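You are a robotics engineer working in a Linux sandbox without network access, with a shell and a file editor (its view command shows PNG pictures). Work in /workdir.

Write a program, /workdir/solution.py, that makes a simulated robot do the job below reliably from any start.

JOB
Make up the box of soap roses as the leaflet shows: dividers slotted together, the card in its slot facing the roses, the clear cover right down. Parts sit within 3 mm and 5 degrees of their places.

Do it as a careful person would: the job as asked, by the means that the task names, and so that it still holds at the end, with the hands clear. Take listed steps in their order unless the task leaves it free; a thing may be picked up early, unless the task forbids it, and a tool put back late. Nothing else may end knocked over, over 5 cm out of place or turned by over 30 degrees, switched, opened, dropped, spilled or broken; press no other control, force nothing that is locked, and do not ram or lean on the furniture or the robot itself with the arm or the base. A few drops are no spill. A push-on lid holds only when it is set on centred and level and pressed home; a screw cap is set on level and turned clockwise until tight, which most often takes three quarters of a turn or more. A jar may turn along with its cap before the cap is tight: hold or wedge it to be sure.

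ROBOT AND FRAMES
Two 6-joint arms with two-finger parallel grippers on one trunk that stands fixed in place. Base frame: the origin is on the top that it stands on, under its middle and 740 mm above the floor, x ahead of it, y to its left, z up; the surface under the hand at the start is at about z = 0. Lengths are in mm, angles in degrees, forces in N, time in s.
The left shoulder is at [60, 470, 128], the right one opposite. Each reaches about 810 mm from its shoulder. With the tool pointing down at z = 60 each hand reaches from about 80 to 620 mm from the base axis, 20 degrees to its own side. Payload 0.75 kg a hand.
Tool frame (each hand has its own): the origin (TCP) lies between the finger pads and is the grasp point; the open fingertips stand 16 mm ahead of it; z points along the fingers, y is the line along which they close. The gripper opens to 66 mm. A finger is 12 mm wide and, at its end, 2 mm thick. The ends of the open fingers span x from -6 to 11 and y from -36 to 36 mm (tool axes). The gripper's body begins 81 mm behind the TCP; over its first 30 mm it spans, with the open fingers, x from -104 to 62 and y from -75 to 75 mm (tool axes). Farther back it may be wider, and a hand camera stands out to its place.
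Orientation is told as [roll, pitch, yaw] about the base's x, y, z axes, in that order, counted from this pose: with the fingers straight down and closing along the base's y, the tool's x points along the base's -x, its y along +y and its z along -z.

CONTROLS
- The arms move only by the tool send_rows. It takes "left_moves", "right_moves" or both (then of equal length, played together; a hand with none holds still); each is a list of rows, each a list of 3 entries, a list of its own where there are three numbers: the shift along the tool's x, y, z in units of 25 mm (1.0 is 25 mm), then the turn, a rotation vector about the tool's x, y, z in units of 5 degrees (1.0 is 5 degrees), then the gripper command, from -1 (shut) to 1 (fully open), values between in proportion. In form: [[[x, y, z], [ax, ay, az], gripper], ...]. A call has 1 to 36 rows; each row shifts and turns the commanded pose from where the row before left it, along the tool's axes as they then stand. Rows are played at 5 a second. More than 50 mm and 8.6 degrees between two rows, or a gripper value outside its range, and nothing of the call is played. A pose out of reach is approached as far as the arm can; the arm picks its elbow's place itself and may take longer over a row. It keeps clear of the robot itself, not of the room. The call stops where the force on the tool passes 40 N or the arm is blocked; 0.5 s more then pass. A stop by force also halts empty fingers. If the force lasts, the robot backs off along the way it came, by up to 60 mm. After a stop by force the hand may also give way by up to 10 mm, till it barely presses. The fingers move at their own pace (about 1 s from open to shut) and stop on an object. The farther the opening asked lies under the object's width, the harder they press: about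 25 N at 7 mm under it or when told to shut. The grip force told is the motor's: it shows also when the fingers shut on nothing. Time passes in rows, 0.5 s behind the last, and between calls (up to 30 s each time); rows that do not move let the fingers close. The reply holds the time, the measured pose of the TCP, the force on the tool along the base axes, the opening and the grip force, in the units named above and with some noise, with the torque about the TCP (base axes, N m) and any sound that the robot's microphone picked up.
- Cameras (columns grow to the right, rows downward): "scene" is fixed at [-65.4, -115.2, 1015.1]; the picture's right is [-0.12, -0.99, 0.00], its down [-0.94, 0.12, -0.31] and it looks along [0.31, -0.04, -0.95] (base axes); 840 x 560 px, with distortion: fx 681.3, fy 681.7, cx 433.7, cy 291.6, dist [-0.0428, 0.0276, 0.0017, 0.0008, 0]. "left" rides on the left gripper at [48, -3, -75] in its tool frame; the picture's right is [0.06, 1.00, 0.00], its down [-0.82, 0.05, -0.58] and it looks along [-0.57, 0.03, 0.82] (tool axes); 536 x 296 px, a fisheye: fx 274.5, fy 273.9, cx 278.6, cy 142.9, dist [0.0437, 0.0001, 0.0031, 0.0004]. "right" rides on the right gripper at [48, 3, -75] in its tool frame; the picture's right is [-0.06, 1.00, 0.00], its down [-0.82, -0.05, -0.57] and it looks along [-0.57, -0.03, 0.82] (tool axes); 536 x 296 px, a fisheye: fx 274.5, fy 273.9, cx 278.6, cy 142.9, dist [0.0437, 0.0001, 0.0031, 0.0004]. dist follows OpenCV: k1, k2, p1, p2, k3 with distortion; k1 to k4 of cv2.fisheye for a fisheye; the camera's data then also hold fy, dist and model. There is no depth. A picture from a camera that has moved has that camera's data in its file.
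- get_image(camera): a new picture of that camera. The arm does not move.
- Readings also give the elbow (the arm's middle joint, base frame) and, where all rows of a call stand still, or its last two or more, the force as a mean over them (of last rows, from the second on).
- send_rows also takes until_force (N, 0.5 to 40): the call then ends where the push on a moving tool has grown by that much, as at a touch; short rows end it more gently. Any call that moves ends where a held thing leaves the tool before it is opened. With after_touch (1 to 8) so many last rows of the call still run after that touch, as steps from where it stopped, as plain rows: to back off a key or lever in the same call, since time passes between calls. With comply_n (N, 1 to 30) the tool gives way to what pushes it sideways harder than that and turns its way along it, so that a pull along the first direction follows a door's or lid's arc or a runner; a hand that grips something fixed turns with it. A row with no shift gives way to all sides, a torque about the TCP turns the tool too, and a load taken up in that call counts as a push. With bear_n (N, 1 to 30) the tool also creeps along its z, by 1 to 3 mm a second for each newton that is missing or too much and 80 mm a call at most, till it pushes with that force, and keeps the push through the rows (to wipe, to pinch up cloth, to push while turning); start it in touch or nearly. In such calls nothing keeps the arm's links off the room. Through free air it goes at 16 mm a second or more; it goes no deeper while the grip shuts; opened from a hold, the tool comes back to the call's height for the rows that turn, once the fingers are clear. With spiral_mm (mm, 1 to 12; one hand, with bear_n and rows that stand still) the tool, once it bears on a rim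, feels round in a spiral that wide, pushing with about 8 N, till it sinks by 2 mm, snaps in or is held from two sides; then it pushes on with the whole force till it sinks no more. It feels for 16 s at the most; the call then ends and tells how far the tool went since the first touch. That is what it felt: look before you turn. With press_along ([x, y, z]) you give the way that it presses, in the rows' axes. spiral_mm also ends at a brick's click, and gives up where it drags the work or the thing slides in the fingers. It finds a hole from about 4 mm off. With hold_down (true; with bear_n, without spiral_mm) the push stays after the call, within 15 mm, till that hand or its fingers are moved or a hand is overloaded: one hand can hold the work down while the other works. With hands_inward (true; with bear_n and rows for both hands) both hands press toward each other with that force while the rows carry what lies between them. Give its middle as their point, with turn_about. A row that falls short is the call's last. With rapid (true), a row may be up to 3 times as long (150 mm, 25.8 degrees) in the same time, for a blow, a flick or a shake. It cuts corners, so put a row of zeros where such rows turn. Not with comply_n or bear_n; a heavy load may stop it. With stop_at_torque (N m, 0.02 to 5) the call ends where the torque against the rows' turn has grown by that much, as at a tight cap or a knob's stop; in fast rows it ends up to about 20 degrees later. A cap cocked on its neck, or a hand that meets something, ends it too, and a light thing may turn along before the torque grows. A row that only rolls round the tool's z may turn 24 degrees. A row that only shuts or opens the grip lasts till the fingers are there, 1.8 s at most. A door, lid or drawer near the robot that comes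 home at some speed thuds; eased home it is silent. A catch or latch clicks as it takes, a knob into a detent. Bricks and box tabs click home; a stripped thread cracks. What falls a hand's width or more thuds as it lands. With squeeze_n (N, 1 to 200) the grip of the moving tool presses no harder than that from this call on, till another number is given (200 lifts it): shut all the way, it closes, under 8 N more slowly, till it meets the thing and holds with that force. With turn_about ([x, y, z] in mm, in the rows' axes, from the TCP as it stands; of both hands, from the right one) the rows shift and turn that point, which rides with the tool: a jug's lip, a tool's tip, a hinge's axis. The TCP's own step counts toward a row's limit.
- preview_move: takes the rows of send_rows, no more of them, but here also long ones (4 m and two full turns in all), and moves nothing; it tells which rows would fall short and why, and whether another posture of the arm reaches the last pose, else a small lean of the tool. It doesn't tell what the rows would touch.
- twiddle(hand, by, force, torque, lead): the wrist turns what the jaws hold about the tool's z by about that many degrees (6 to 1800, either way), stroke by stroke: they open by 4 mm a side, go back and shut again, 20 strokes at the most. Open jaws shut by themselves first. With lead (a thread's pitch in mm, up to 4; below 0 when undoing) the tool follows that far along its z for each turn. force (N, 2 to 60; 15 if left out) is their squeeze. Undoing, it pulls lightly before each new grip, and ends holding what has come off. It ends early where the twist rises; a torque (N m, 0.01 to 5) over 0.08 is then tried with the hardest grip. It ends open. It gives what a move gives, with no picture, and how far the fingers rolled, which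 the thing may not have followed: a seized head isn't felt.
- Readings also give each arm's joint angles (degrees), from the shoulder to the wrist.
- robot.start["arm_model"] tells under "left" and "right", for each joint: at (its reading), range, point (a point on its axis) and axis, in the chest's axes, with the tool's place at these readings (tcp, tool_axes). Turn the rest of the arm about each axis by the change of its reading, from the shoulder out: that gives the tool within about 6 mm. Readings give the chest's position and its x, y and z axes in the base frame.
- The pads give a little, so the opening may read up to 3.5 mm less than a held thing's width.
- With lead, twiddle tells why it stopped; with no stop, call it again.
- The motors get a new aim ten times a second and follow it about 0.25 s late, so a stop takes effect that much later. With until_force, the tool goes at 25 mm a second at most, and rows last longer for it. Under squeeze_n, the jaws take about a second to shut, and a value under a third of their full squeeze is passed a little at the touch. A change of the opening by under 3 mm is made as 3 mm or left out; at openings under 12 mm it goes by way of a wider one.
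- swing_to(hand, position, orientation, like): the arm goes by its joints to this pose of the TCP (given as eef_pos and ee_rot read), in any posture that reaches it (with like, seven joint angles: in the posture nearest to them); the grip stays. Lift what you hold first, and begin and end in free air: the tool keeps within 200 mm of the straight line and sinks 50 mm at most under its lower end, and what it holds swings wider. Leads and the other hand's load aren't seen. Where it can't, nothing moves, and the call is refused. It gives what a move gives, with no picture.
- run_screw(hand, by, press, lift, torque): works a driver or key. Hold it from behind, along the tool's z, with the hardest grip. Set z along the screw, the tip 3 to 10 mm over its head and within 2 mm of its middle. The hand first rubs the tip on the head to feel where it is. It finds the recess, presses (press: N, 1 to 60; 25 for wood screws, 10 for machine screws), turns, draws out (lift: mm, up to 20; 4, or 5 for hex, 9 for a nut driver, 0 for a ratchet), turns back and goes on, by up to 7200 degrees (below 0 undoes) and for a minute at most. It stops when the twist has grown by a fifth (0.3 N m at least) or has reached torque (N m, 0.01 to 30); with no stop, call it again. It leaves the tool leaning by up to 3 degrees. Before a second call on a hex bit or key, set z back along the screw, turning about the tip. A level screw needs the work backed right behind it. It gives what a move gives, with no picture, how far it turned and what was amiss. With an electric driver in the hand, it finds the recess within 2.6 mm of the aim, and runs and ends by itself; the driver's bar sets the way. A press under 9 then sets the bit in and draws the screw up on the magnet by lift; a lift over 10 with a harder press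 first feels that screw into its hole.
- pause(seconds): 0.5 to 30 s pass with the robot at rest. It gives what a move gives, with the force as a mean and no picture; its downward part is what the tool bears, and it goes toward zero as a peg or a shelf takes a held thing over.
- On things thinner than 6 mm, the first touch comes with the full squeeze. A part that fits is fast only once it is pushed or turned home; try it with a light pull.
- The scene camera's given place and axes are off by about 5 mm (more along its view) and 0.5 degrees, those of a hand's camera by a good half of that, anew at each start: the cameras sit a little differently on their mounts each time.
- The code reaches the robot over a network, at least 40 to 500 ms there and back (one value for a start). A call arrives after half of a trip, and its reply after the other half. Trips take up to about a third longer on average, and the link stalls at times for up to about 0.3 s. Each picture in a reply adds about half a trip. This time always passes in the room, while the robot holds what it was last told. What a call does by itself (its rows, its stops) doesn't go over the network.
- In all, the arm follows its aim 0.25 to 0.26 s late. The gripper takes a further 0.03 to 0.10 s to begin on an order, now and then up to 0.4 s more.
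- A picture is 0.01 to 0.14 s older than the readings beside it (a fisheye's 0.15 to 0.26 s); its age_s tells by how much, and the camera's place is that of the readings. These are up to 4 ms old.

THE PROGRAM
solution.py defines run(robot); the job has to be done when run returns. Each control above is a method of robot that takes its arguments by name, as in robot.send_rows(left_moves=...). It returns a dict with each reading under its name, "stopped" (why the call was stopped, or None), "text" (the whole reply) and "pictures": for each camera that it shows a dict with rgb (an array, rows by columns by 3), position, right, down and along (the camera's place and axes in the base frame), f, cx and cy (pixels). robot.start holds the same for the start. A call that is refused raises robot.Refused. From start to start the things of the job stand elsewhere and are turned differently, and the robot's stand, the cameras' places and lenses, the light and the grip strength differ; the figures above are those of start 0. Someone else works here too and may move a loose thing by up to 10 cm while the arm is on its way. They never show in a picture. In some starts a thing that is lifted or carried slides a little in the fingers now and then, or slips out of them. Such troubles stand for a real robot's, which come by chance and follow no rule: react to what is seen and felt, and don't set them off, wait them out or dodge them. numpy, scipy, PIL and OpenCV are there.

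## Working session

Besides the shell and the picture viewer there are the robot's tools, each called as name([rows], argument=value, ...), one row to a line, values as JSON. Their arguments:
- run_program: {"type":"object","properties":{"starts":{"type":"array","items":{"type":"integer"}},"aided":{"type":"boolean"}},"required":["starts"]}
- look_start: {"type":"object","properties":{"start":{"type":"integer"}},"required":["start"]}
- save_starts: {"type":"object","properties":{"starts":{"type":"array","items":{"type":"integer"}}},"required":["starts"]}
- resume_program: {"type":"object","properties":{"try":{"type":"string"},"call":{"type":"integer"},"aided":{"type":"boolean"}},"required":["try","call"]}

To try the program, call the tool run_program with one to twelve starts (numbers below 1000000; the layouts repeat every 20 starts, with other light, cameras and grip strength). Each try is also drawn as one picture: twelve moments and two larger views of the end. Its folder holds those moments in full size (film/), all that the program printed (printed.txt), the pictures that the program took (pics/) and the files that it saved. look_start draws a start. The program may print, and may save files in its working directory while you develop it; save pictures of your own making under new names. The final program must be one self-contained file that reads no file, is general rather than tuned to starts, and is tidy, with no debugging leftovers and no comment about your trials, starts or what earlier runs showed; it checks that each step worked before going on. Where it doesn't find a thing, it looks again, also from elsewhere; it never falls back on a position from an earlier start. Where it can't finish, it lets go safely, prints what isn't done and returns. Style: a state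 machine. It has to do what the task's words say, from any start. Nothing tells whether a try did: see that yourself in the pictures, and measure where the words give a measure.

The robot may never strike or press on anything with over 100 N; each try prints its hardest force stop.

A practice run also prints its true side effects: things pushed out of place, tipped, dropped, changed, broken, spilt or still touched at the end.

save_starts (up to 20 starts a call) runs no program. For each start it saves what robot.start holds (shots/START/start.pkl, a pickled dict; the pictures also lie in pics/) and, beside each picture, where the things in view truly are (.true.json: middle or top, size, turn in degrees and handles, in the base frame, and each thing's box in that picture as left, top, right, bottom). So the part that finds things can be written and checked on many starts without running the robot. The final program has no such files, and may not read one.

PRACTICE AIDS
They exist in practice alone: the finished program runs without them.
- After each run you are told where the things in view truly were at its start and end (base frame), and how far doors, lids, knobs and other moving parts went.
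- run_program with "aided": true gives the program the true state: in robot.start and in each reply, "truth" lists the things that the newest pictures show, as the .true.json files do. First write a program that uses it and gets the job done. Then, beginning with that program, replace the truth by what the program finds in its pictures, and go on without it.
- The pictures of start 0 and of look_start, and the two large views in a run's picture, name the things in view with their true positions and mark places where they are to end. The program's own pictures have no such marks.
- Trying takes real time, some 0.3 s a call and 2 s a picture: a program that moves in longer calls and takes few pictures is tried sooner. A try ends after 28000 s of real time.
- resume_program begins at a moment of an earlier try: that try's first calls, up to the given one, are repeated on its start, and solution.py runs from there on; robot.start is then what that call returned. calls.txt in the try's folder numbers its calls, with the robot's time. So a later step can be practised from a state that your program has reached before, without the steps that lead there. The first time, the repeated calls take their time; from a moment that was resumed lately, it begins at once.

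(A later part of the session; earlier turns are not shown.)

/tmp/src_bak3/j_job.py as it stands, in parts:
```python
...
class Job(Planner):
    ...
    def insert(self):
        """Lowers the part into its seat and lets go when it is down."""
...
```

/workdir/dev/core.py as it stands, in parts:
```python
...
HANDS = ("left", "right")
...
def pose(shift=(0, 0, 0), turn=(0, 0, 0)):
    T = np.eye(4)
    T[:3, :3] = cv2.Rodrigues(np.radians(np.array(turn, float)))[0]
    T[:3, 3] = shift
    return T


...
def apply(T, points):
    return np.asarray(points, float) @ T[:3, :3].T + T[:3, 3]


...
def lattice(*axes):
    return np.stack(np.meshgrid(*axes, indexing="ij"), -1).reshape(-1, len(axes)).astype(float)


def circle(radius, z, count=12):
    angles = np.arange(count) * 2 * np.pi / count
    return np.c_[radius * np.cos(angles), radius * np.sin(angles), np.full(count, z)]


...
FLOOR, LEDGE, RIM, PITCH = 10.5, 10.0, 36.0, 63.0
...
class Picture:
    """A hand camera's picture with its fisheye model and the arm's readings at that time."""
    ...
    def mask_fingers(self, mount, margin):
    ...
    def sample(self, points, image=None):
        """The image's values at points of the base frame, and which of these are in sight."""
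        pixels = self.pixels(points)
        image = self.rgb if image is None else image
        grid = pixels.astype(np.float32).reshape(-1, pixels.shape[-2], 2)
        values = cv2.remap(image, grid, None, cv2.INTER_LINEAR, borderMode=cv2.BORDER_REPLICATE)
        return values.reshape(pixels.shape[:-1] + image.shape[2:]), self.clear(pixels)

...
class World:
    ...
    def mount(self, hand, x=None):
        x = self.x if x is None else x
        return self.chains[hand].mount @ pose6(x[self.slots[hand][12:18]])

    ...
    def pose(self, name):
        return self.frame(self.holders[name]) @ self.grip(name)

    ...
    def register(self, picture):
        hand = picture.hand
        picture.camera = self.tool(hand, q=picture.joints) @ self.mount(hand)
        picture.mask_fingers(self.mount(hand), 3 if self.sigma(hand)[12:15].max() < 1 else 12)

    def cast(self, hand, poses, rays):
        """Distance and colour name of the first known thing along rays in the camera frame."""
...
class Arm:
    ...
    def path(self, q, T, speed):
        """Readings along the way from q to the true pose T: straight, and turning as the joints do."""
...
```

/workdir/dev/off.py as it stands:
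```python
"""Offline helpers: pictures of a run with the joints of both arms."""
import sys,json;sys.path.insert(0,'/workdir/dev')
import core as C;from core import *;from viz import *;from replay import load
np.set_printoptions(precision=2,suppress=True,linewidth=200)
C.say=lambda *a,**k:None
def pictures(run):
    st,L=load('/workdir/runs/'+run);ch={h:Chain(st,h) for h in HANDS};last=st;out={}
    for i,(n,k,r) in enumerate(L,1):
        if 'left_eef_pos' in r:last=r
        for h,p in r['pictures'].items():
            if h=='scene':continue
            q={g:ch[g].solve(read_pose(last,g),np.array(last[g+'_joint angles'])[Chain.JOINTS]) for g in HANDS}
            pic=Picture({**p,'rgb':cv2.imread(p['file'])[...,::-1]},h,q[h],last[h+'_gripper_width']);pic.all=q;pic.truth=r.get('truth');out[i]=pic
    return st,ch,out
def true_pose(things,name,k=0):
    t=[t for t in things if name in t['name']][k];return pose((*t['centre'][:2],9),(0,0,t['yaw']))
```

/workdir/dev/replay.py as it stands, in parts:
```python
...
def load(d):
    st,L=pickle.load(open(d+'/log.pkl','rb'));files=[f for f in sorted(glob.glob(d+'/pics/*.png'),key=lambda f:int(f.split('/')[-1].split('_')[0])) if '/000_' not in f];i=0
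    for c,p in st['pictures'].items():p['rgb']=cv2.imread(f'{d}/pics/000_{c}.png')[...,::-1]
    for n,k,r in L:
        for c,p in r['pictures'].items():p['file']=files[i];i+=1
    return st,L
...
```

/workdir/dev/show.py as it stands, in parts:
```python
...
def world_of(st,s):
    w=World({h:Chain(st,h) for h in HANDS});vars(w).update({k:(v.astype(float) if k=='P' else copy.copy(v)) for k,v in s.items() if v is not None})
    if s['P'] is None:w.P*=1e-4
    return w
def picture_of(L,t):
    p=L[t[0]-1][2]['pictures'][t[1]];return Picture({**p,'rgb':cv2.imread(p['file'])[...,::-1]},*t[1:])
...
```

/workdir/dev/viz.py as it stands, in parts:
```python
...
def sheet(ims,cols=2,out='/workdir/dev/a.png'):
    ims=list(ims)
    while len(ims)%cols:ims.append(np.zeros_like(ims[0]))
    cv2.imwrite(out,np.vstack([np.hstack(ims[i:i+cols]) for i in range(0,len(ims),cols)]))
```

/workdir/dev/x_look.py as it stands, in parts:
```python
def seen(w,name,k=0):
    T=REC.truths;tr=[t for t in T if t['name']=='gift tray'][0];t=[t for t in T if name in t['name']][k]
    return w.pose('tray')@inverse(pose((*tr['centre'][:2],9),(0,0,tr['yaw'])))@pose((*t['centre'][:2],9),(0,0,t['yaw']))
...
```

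View /workdir/dev/a.png

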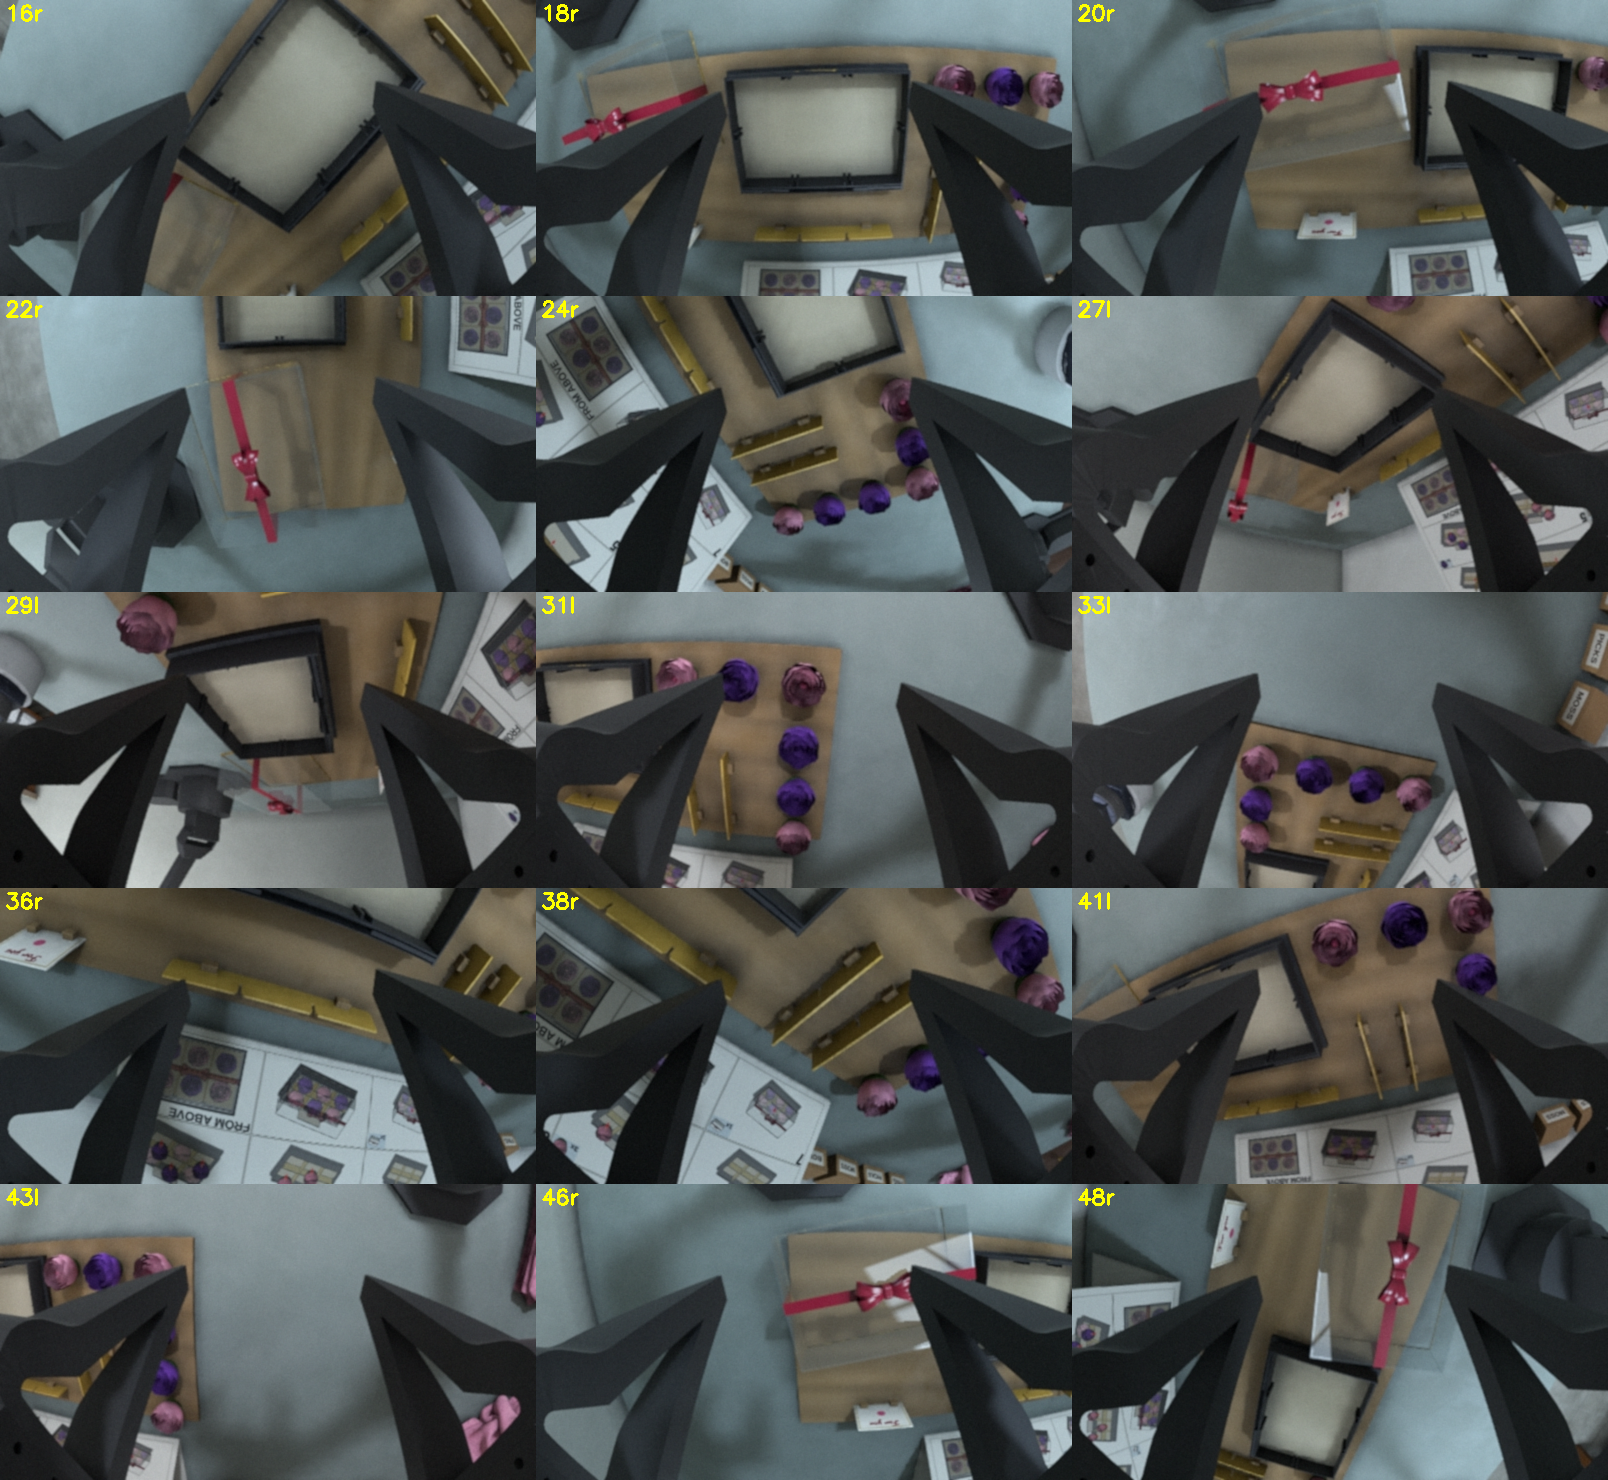

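```bash
cd /workdir && export OMP_NUM_THREADS=1 OPENBLAS_NUM_THREADS=1 && cat dev/show.py | head -40; cat > /tmp/u.py <<'E'
import sys;sys.path.insert(0,'/workdir/dev')
from show import *
st,L=load('/workdir/runs/027_start226');ims=[]
for c in (18,24,36,41):
    h,p=next(iter(L[c-1][2]['pictures'].items()));rgb=cv2.imread(p['file'])[...,::-1]
    P=Picture({**p,'rgb':rgb},h,np.zeros(6),66)
    logs=np.log(cv2.GaussianBlur(P.rgb,(0,0),.7)+8);warm,yellow=logs[...,0]-logs[...,1],logs[...,1]-logs[...,2];bright=logs[...,0]-np.log(P.level+8)
    woody=(np.abs(warm-.3)<.15)&(np.abs(yellow-.42)<.22)&(bright>-.7);print(c,woody.sum(),np.median(yellow[woody]),np.median(warm[woody]))
    g=lambda a:cv2.cvtColor(np.clip(a*255,0,255).astype(np.uint8),cv2.COLOR_GRAY2BGR)
    ims+=[np.ascontiguousarray(rgb[...,::-1]),g(P.masks['gold']),g(yellow)]
    if c==36:print(np.round(yellow[[70,90,100,105],270],2),np.round(warm[[70,90,100,105],270],2))
sheet(ims,3)
E
python /tmp/u.py
```

```text
"""python dev/show.py RUN [sSCALE] [cCOLS] calls...: overlays from the snapshots of a run (N or N:x:y:w:h)"""
import sys;sys.path.insert(0,'/workdir/dev')
from off import *
def world_of(st,s):
    w=World({h:Chain(st,h) for h in HANDS});vars(w).update({k:(v.astype(float) if k=='P' else copy.copy(v)) for k,v in s.items() if v is not None})
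    if s['P'] is None:w.P*=1e-4
    return w
def picture_of(L,t):
    p=L[t[0]-1][2]['pictures'][t[1]];return Picture({**p,'rgb':cv2.imread(p['file'])[...,::-1]},*t[1:])
if __name__=='__main__':
    import pickle;d='/workdir/runs/'+sys.argv[1];a=sys.argv[2:];st,L=load(d);opt={v[0]:float(v[1:]) for v in a if v[0] in 'sc'};sc=opt.get('s',1.4)
    want={int(v.split(':')[0]):[int(u) for u in v.split(':')[1:]] for v in a if v[0].isdigit()};last={};ims={}
    for kind,call,s,tags,name,_ in pickle.load(open(d+'/snaps.pkl','rb')):
        if kind=='post' and call in want:last[call,tags[0][0],name]=s,tags[0]
    for (call,k,name),(s,t) in last.items():
        w=world_of(st,s);p=picture_of(L,t);w.register(p);ims[call,k,t[1]]=overlay(C,w,p,[name],sc,base=ims.get((call,k,t[1])))
    out=[]
    for (call,k,h),im in ims.items():
        if want[call]:x,y,w,hh=[int(v*sc) for v in want[call]];im=cv2.getRectSubPix(im,(w,hh),(x,y))
        cv2.putText(im,f'{k}{h[0]}',(5,20),0,.7,(0,255,255),2);out.append(im)
    sheet(out,int(opt.get('c',2)))
18 31 0.6188433 0.15750599
24 9 0.23474455 0.15414286
36 50 0.5673504 0.16026878
[0.18 0.18 0.68 0.67] [0.08 0.06 0.1  0.11]
41 18348 0.23269773 0.16055465
```

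View /workdir/dev/a.png

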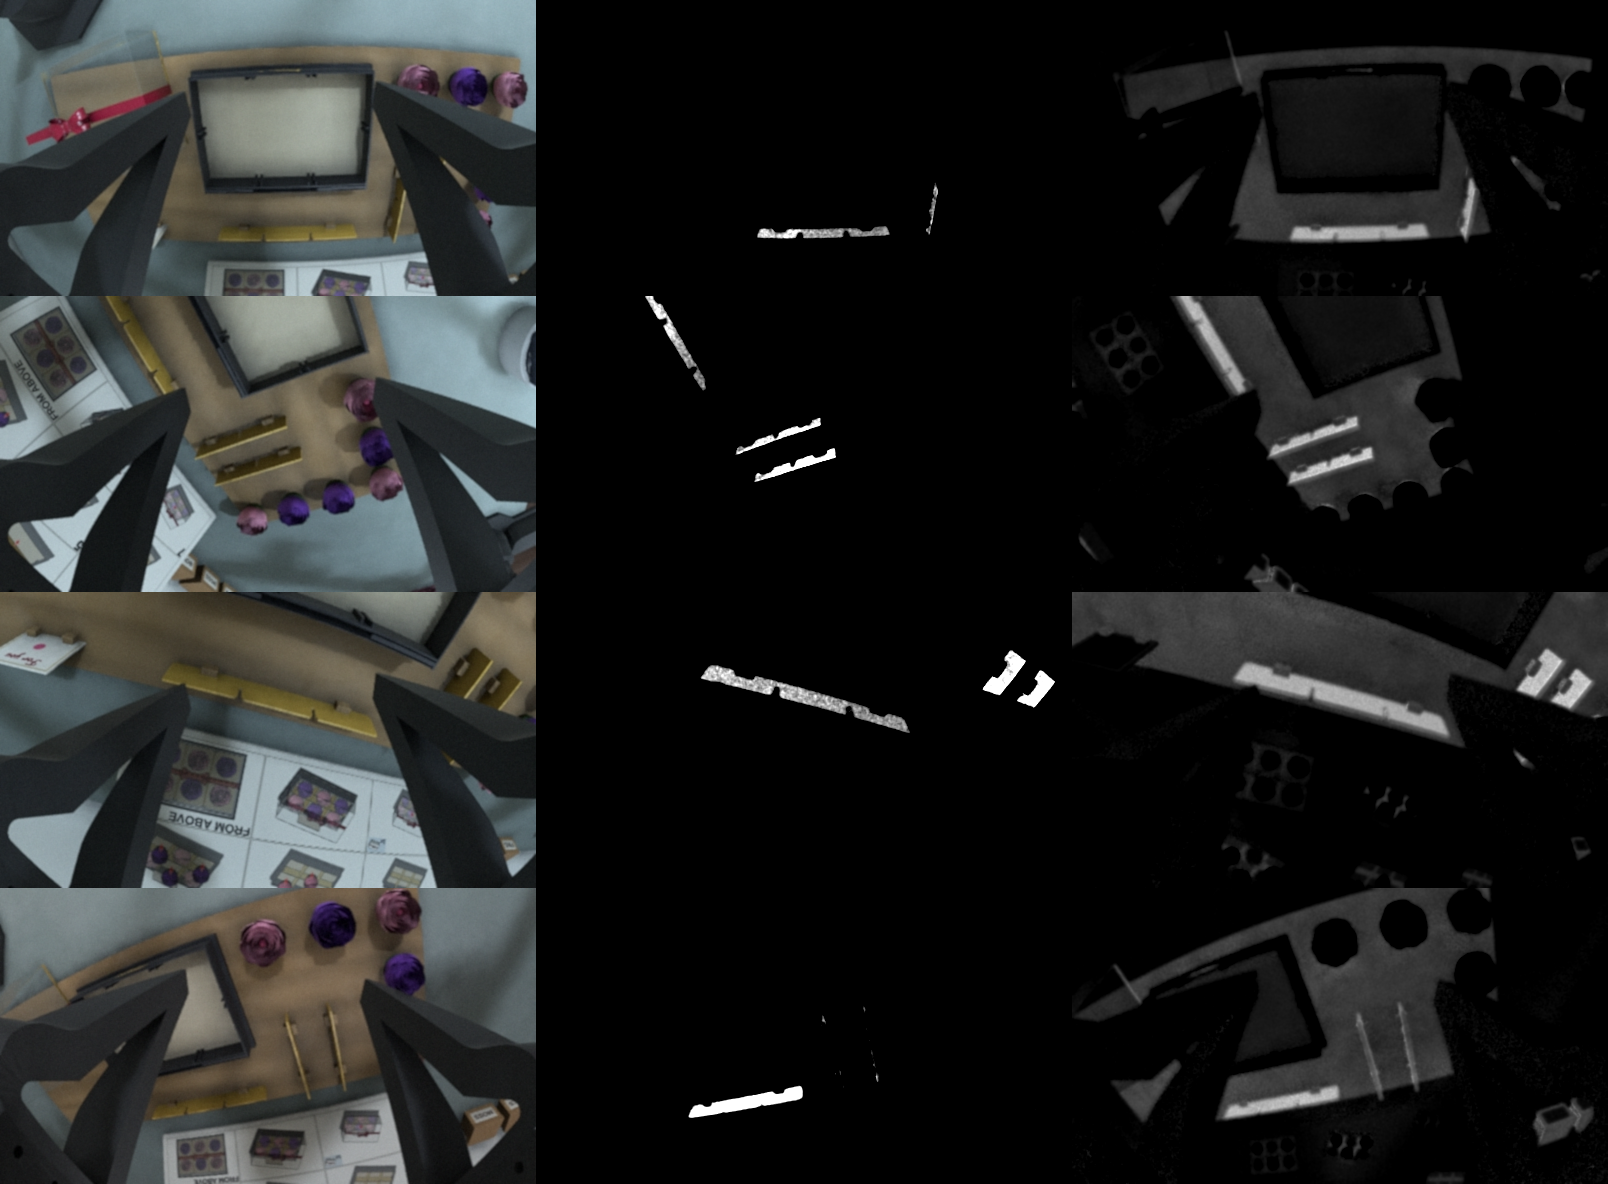

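```bash
cd /workdir && export OMP_NUM_THREADS=1 OPENBLAS_NUM_THREADS=1 && cat > dev/t51.py <<'E'
import sys,glob,pickle;sys.path.insert(0,'/workdir/dev')
from show import *
def wy(v):
    l=np.log(v+1e-3);return np.array([np.median(l[:,0]-l[:,1]),np.median(l[:,1]-l[:,2])])
out={};seen=set()
for d in sorted(glob.glob('/workdir/runs/0[12]*'))[::-1]:
    s=d.split('start')[1]
    if s in seen or not os.path.exists(d+'/snaps.pkl'):continue
    try:st,L=load(d);S=pickle.load(open(d+'/snaps.pkl','rb'))
    except Exception as e:continue
    seen.add(s)
    for h in HANDS:
        R=[]
        for kind,call,sn,tags,name,_ in S:
            if kind!='post' or tags[0][1]!=h or name!='tray' or 'long divider' in sn['anchors'] or len(R)>2:continue
            try:w=world_of(st,sn);p=picture_of(L,tags[0]);w.register(p)
            except Exception as e:continue
            T=w.pose('tray');v,ok=p.sample(apply(T,lattice(np.linspace(-60,60,15),np.linspace(-35,35,9),[FLOOR]))[None]);
            ring=lattice(np.linspace(-125,125,26),np.linspace(-97,97,20),[0]);ring=ring[(np.abs(ring[:,0])>115)|(np.abs(ring[:,1])>85)]
            u,ok2=p.sample(apply(T,ring)[None])
            p.mask_fingers(w.mount(h),0);fing=cv2.erode((~p.free).astype(np.uint8),np.ones((15,15),np.uint8))>0;fing[:120]=0
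            f=cv2.GaussianBlur(p.rgb,(0,0),3)[fing]
            if ok.sum()>40 and ok2.sum()>40:R.append(np.r_[wy(v[ok]),wy(u[ok2]),wy(f),np.median(f[:,1]),p.level])
        if R:out[s,h]=np.median(R,0)
pickle.dump(out,open('/tmp/cast.pkl','wb'));a=np.array(list(out.values()));print(len(a))
for i,n in enumerate('cream_w cream_y wood_w wood_y fing_w fing_y fing level'.split()):print(n,np.percentile(a[:,i],[0,2,10,50,90,98,100]).round(2))
print('wood-cream',np.percentile(a[:,2:4]-a[:,:2],[2,10,50,90,98],axis=0).round(2).T)
print('cream-fing',np.percentile(a[:,:2]-a[:,4:6],[0,2,10,50,90,98,100],axis=0).round(2).T)
print('wood-fing',np.percentile(a[:,2:4]-a[:,4:6],[0,2,10,50,90,98,100],axis=0).round(2).T)
print(out.get(('226','right')),out.get(('226','left')))
im=np.full((500,1000,3),255,np.uint8)
for r in a:
    for k,c in ((0,(0,160,0)),(2,(0,0,255)),(4,(0,0,0))):cv2.circle(im,(int(300+r[k]*800),int(400-r[k+1]*500)),2,c,-1)
cv2.imwrite('/workdir/dev/a.png',im)
E
python dev/t51.py
```

```text
Traceback (most recent call last):
  File "/workdir/dev/t51.py", line 8, in <module>
    if s in seen or not os.path.exists(d+'/snaps.pkl'):continue
                        ^^
NameError: name 'os' is not defined. Did you mean: 's'? Or did you forget to import 'os'?
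```

View /workdir/dev/a.png

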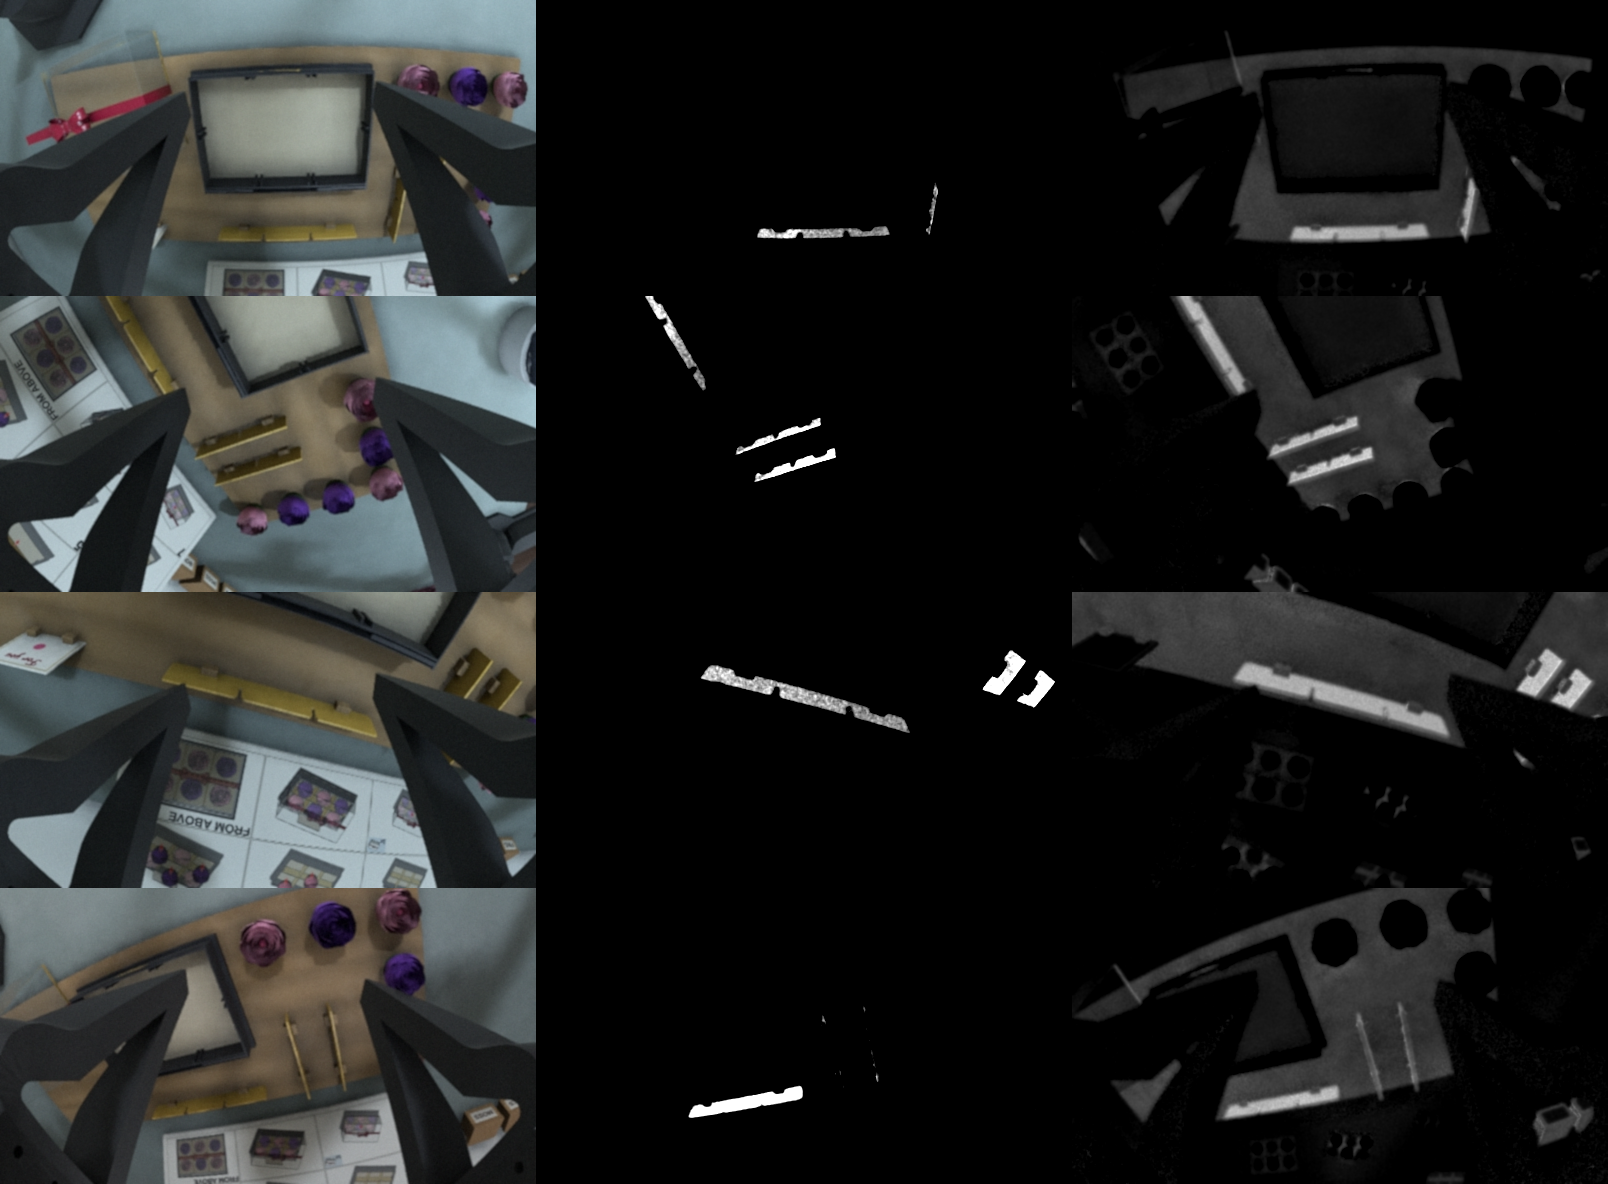

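```bash
cd /workdir && export OMP_NUM_THREADS=1 OPENBLAS_NUM_THREADS=1 && sed -i '1s/import sys,/import os,sys,/' dev/t51.py && python dev/t51.py
```

```text
168
cream_w [-0.04  0.01  0.04  0.08  0.13  0.15  0.17]
cream_y [0.06 0.07 0.09 0.14 0.19 0.22 0.23]
wood_w [-0.07  0.01  0.07  0.18  0.24  0.29  0.31]
wood_y [-0.05 -0.02  0.05  0.24  0.32  0.35  0.38]
fing_w [-0.13 -0.05 -0.02  0.04  0.1   0.12  0.17]
fing_y [-0.05 -0.04 -0.01  0.03  0.09  0.13  0.18]
fing [25.83 28.6  30.3  38.57 49.14 54.08 64.2 ]
level [114.   121.68 132.   158.   185.6  199.   214.  ]
wood-cream [[-0.03  0.    0.11  0.13  0.14]
 [-0.11 -0.1   0.11  0.15  0.17]]
cream-fing [[-0.    0.01  0.03  0.05  0.06  0.08  0.09]
 [ 0.05  0.06  0.08  0.1   0.13  0.16  0.17]]
wood-fing [[ 0.01  0.03  0.05  0.15  0.18  0.19  0.21]
 [-0.02 -0.    0.01  0.21  0.26  0.29  0.3 ]]
[ -0.04   0.08   0.08   0.21  -0.13  -0.05  37.23 129.  ] [  0.04   0.11   0.05   0.01  -0.02  -0.02  33.4  134.  ]
```

```bash
cd /workdir && export OMP_NUM_THREADS=1 OPENBLAS_NUM_THREADS=1 && cat > dev/t52.py <<'E'
import os,sys,glob,pickle;sys.path.insert(0,'/workdir/dev')
from show import *
cast=pickle.load(open('/tmp/cast.pkl','rb'));seen=set();A=[];H=np.zeros((2,100,100))
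for d in sorted(glob.glob('/workdir/runs/02*'))[::-1]:
    s=d.split('start')[1]
    if s in seen or not os.path.exists(d+'/log.pkl'):continue
    seen.add(s);st,L=load(d);P=[(h,p) for n,k,r in L for h,p in r['pictures'].items() if n=='get_image']
    for h,p in P[::9]:
        if (s,h) not in cast:continue
        c=cast[s,h];rgb=cv2.imread(p['file'])[...,::-1].astype(np.float32);row=[]
        for i,g in enumerate((np.ones(3),np.exp([0.08-c[0],0,c[1]-0.14]))):
            v=rgb*g.astype(np.float32);level=np.percentile(v[:98,:,0],70);logs=np.log(cv2.GaussianBlur(v,(0,0),.7)+8);warm,yellow=logs[...,0]-logs[...,1],logs[...,1]-logs[...,2];bright=logs[...,0]-np.log(level+8)
            woody=(np.abs(warm-.3)<.15)&(np.abs(yellow-.42)<.22)&(bright>-.7);row+=[woody.sum(),np.median(yellow[woody]) if woody.sum()>2000 else np.nan]
            b=bright>-.7;H[i]+=np.histogram2d(yellow[b],warm[b],100,[[-.3,.95],[-.3,.7]])[0]
        A.append(row)
A=np.array(A);print(len(A))
for i in (0,2):print(np.isnan(A[:,i+1]).mean(),np.nanpercentile(A[:,i+1],[1,10,50,90,99]).round(2))
ims=[cv2.applyColorMap(cv2.resize(np.clip((np.log(h[::-1]+1)-5)*28,0,255).astype(np.uint8),(500,500),interpolation=cv2.INTER_NEAREST),cv2.COLORMAP_JET) for h in H]
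for im in ims:cv2.rectangle(im,(int((.15+.3)*500),int(500-(.2+.3)*400)),(int((.45+.3)*500),int(500-(.64+.3)*400)),(255,255,255));cv2.line(im,(150,0),(150,500),(200,200,200));cv2.line(im,(0,380),(500,380),(200,200,200))
cv2.imwrite('/workdir/dev/a.png',np.hstack(ims))
E
python dev/t52.py
```

```text
1038
0.025048169556840076 [0.22 0.24 0.28 0.34 0.44]
0.002890173410404624 [0.23 0.25 0.28 0.31 0.35]
```

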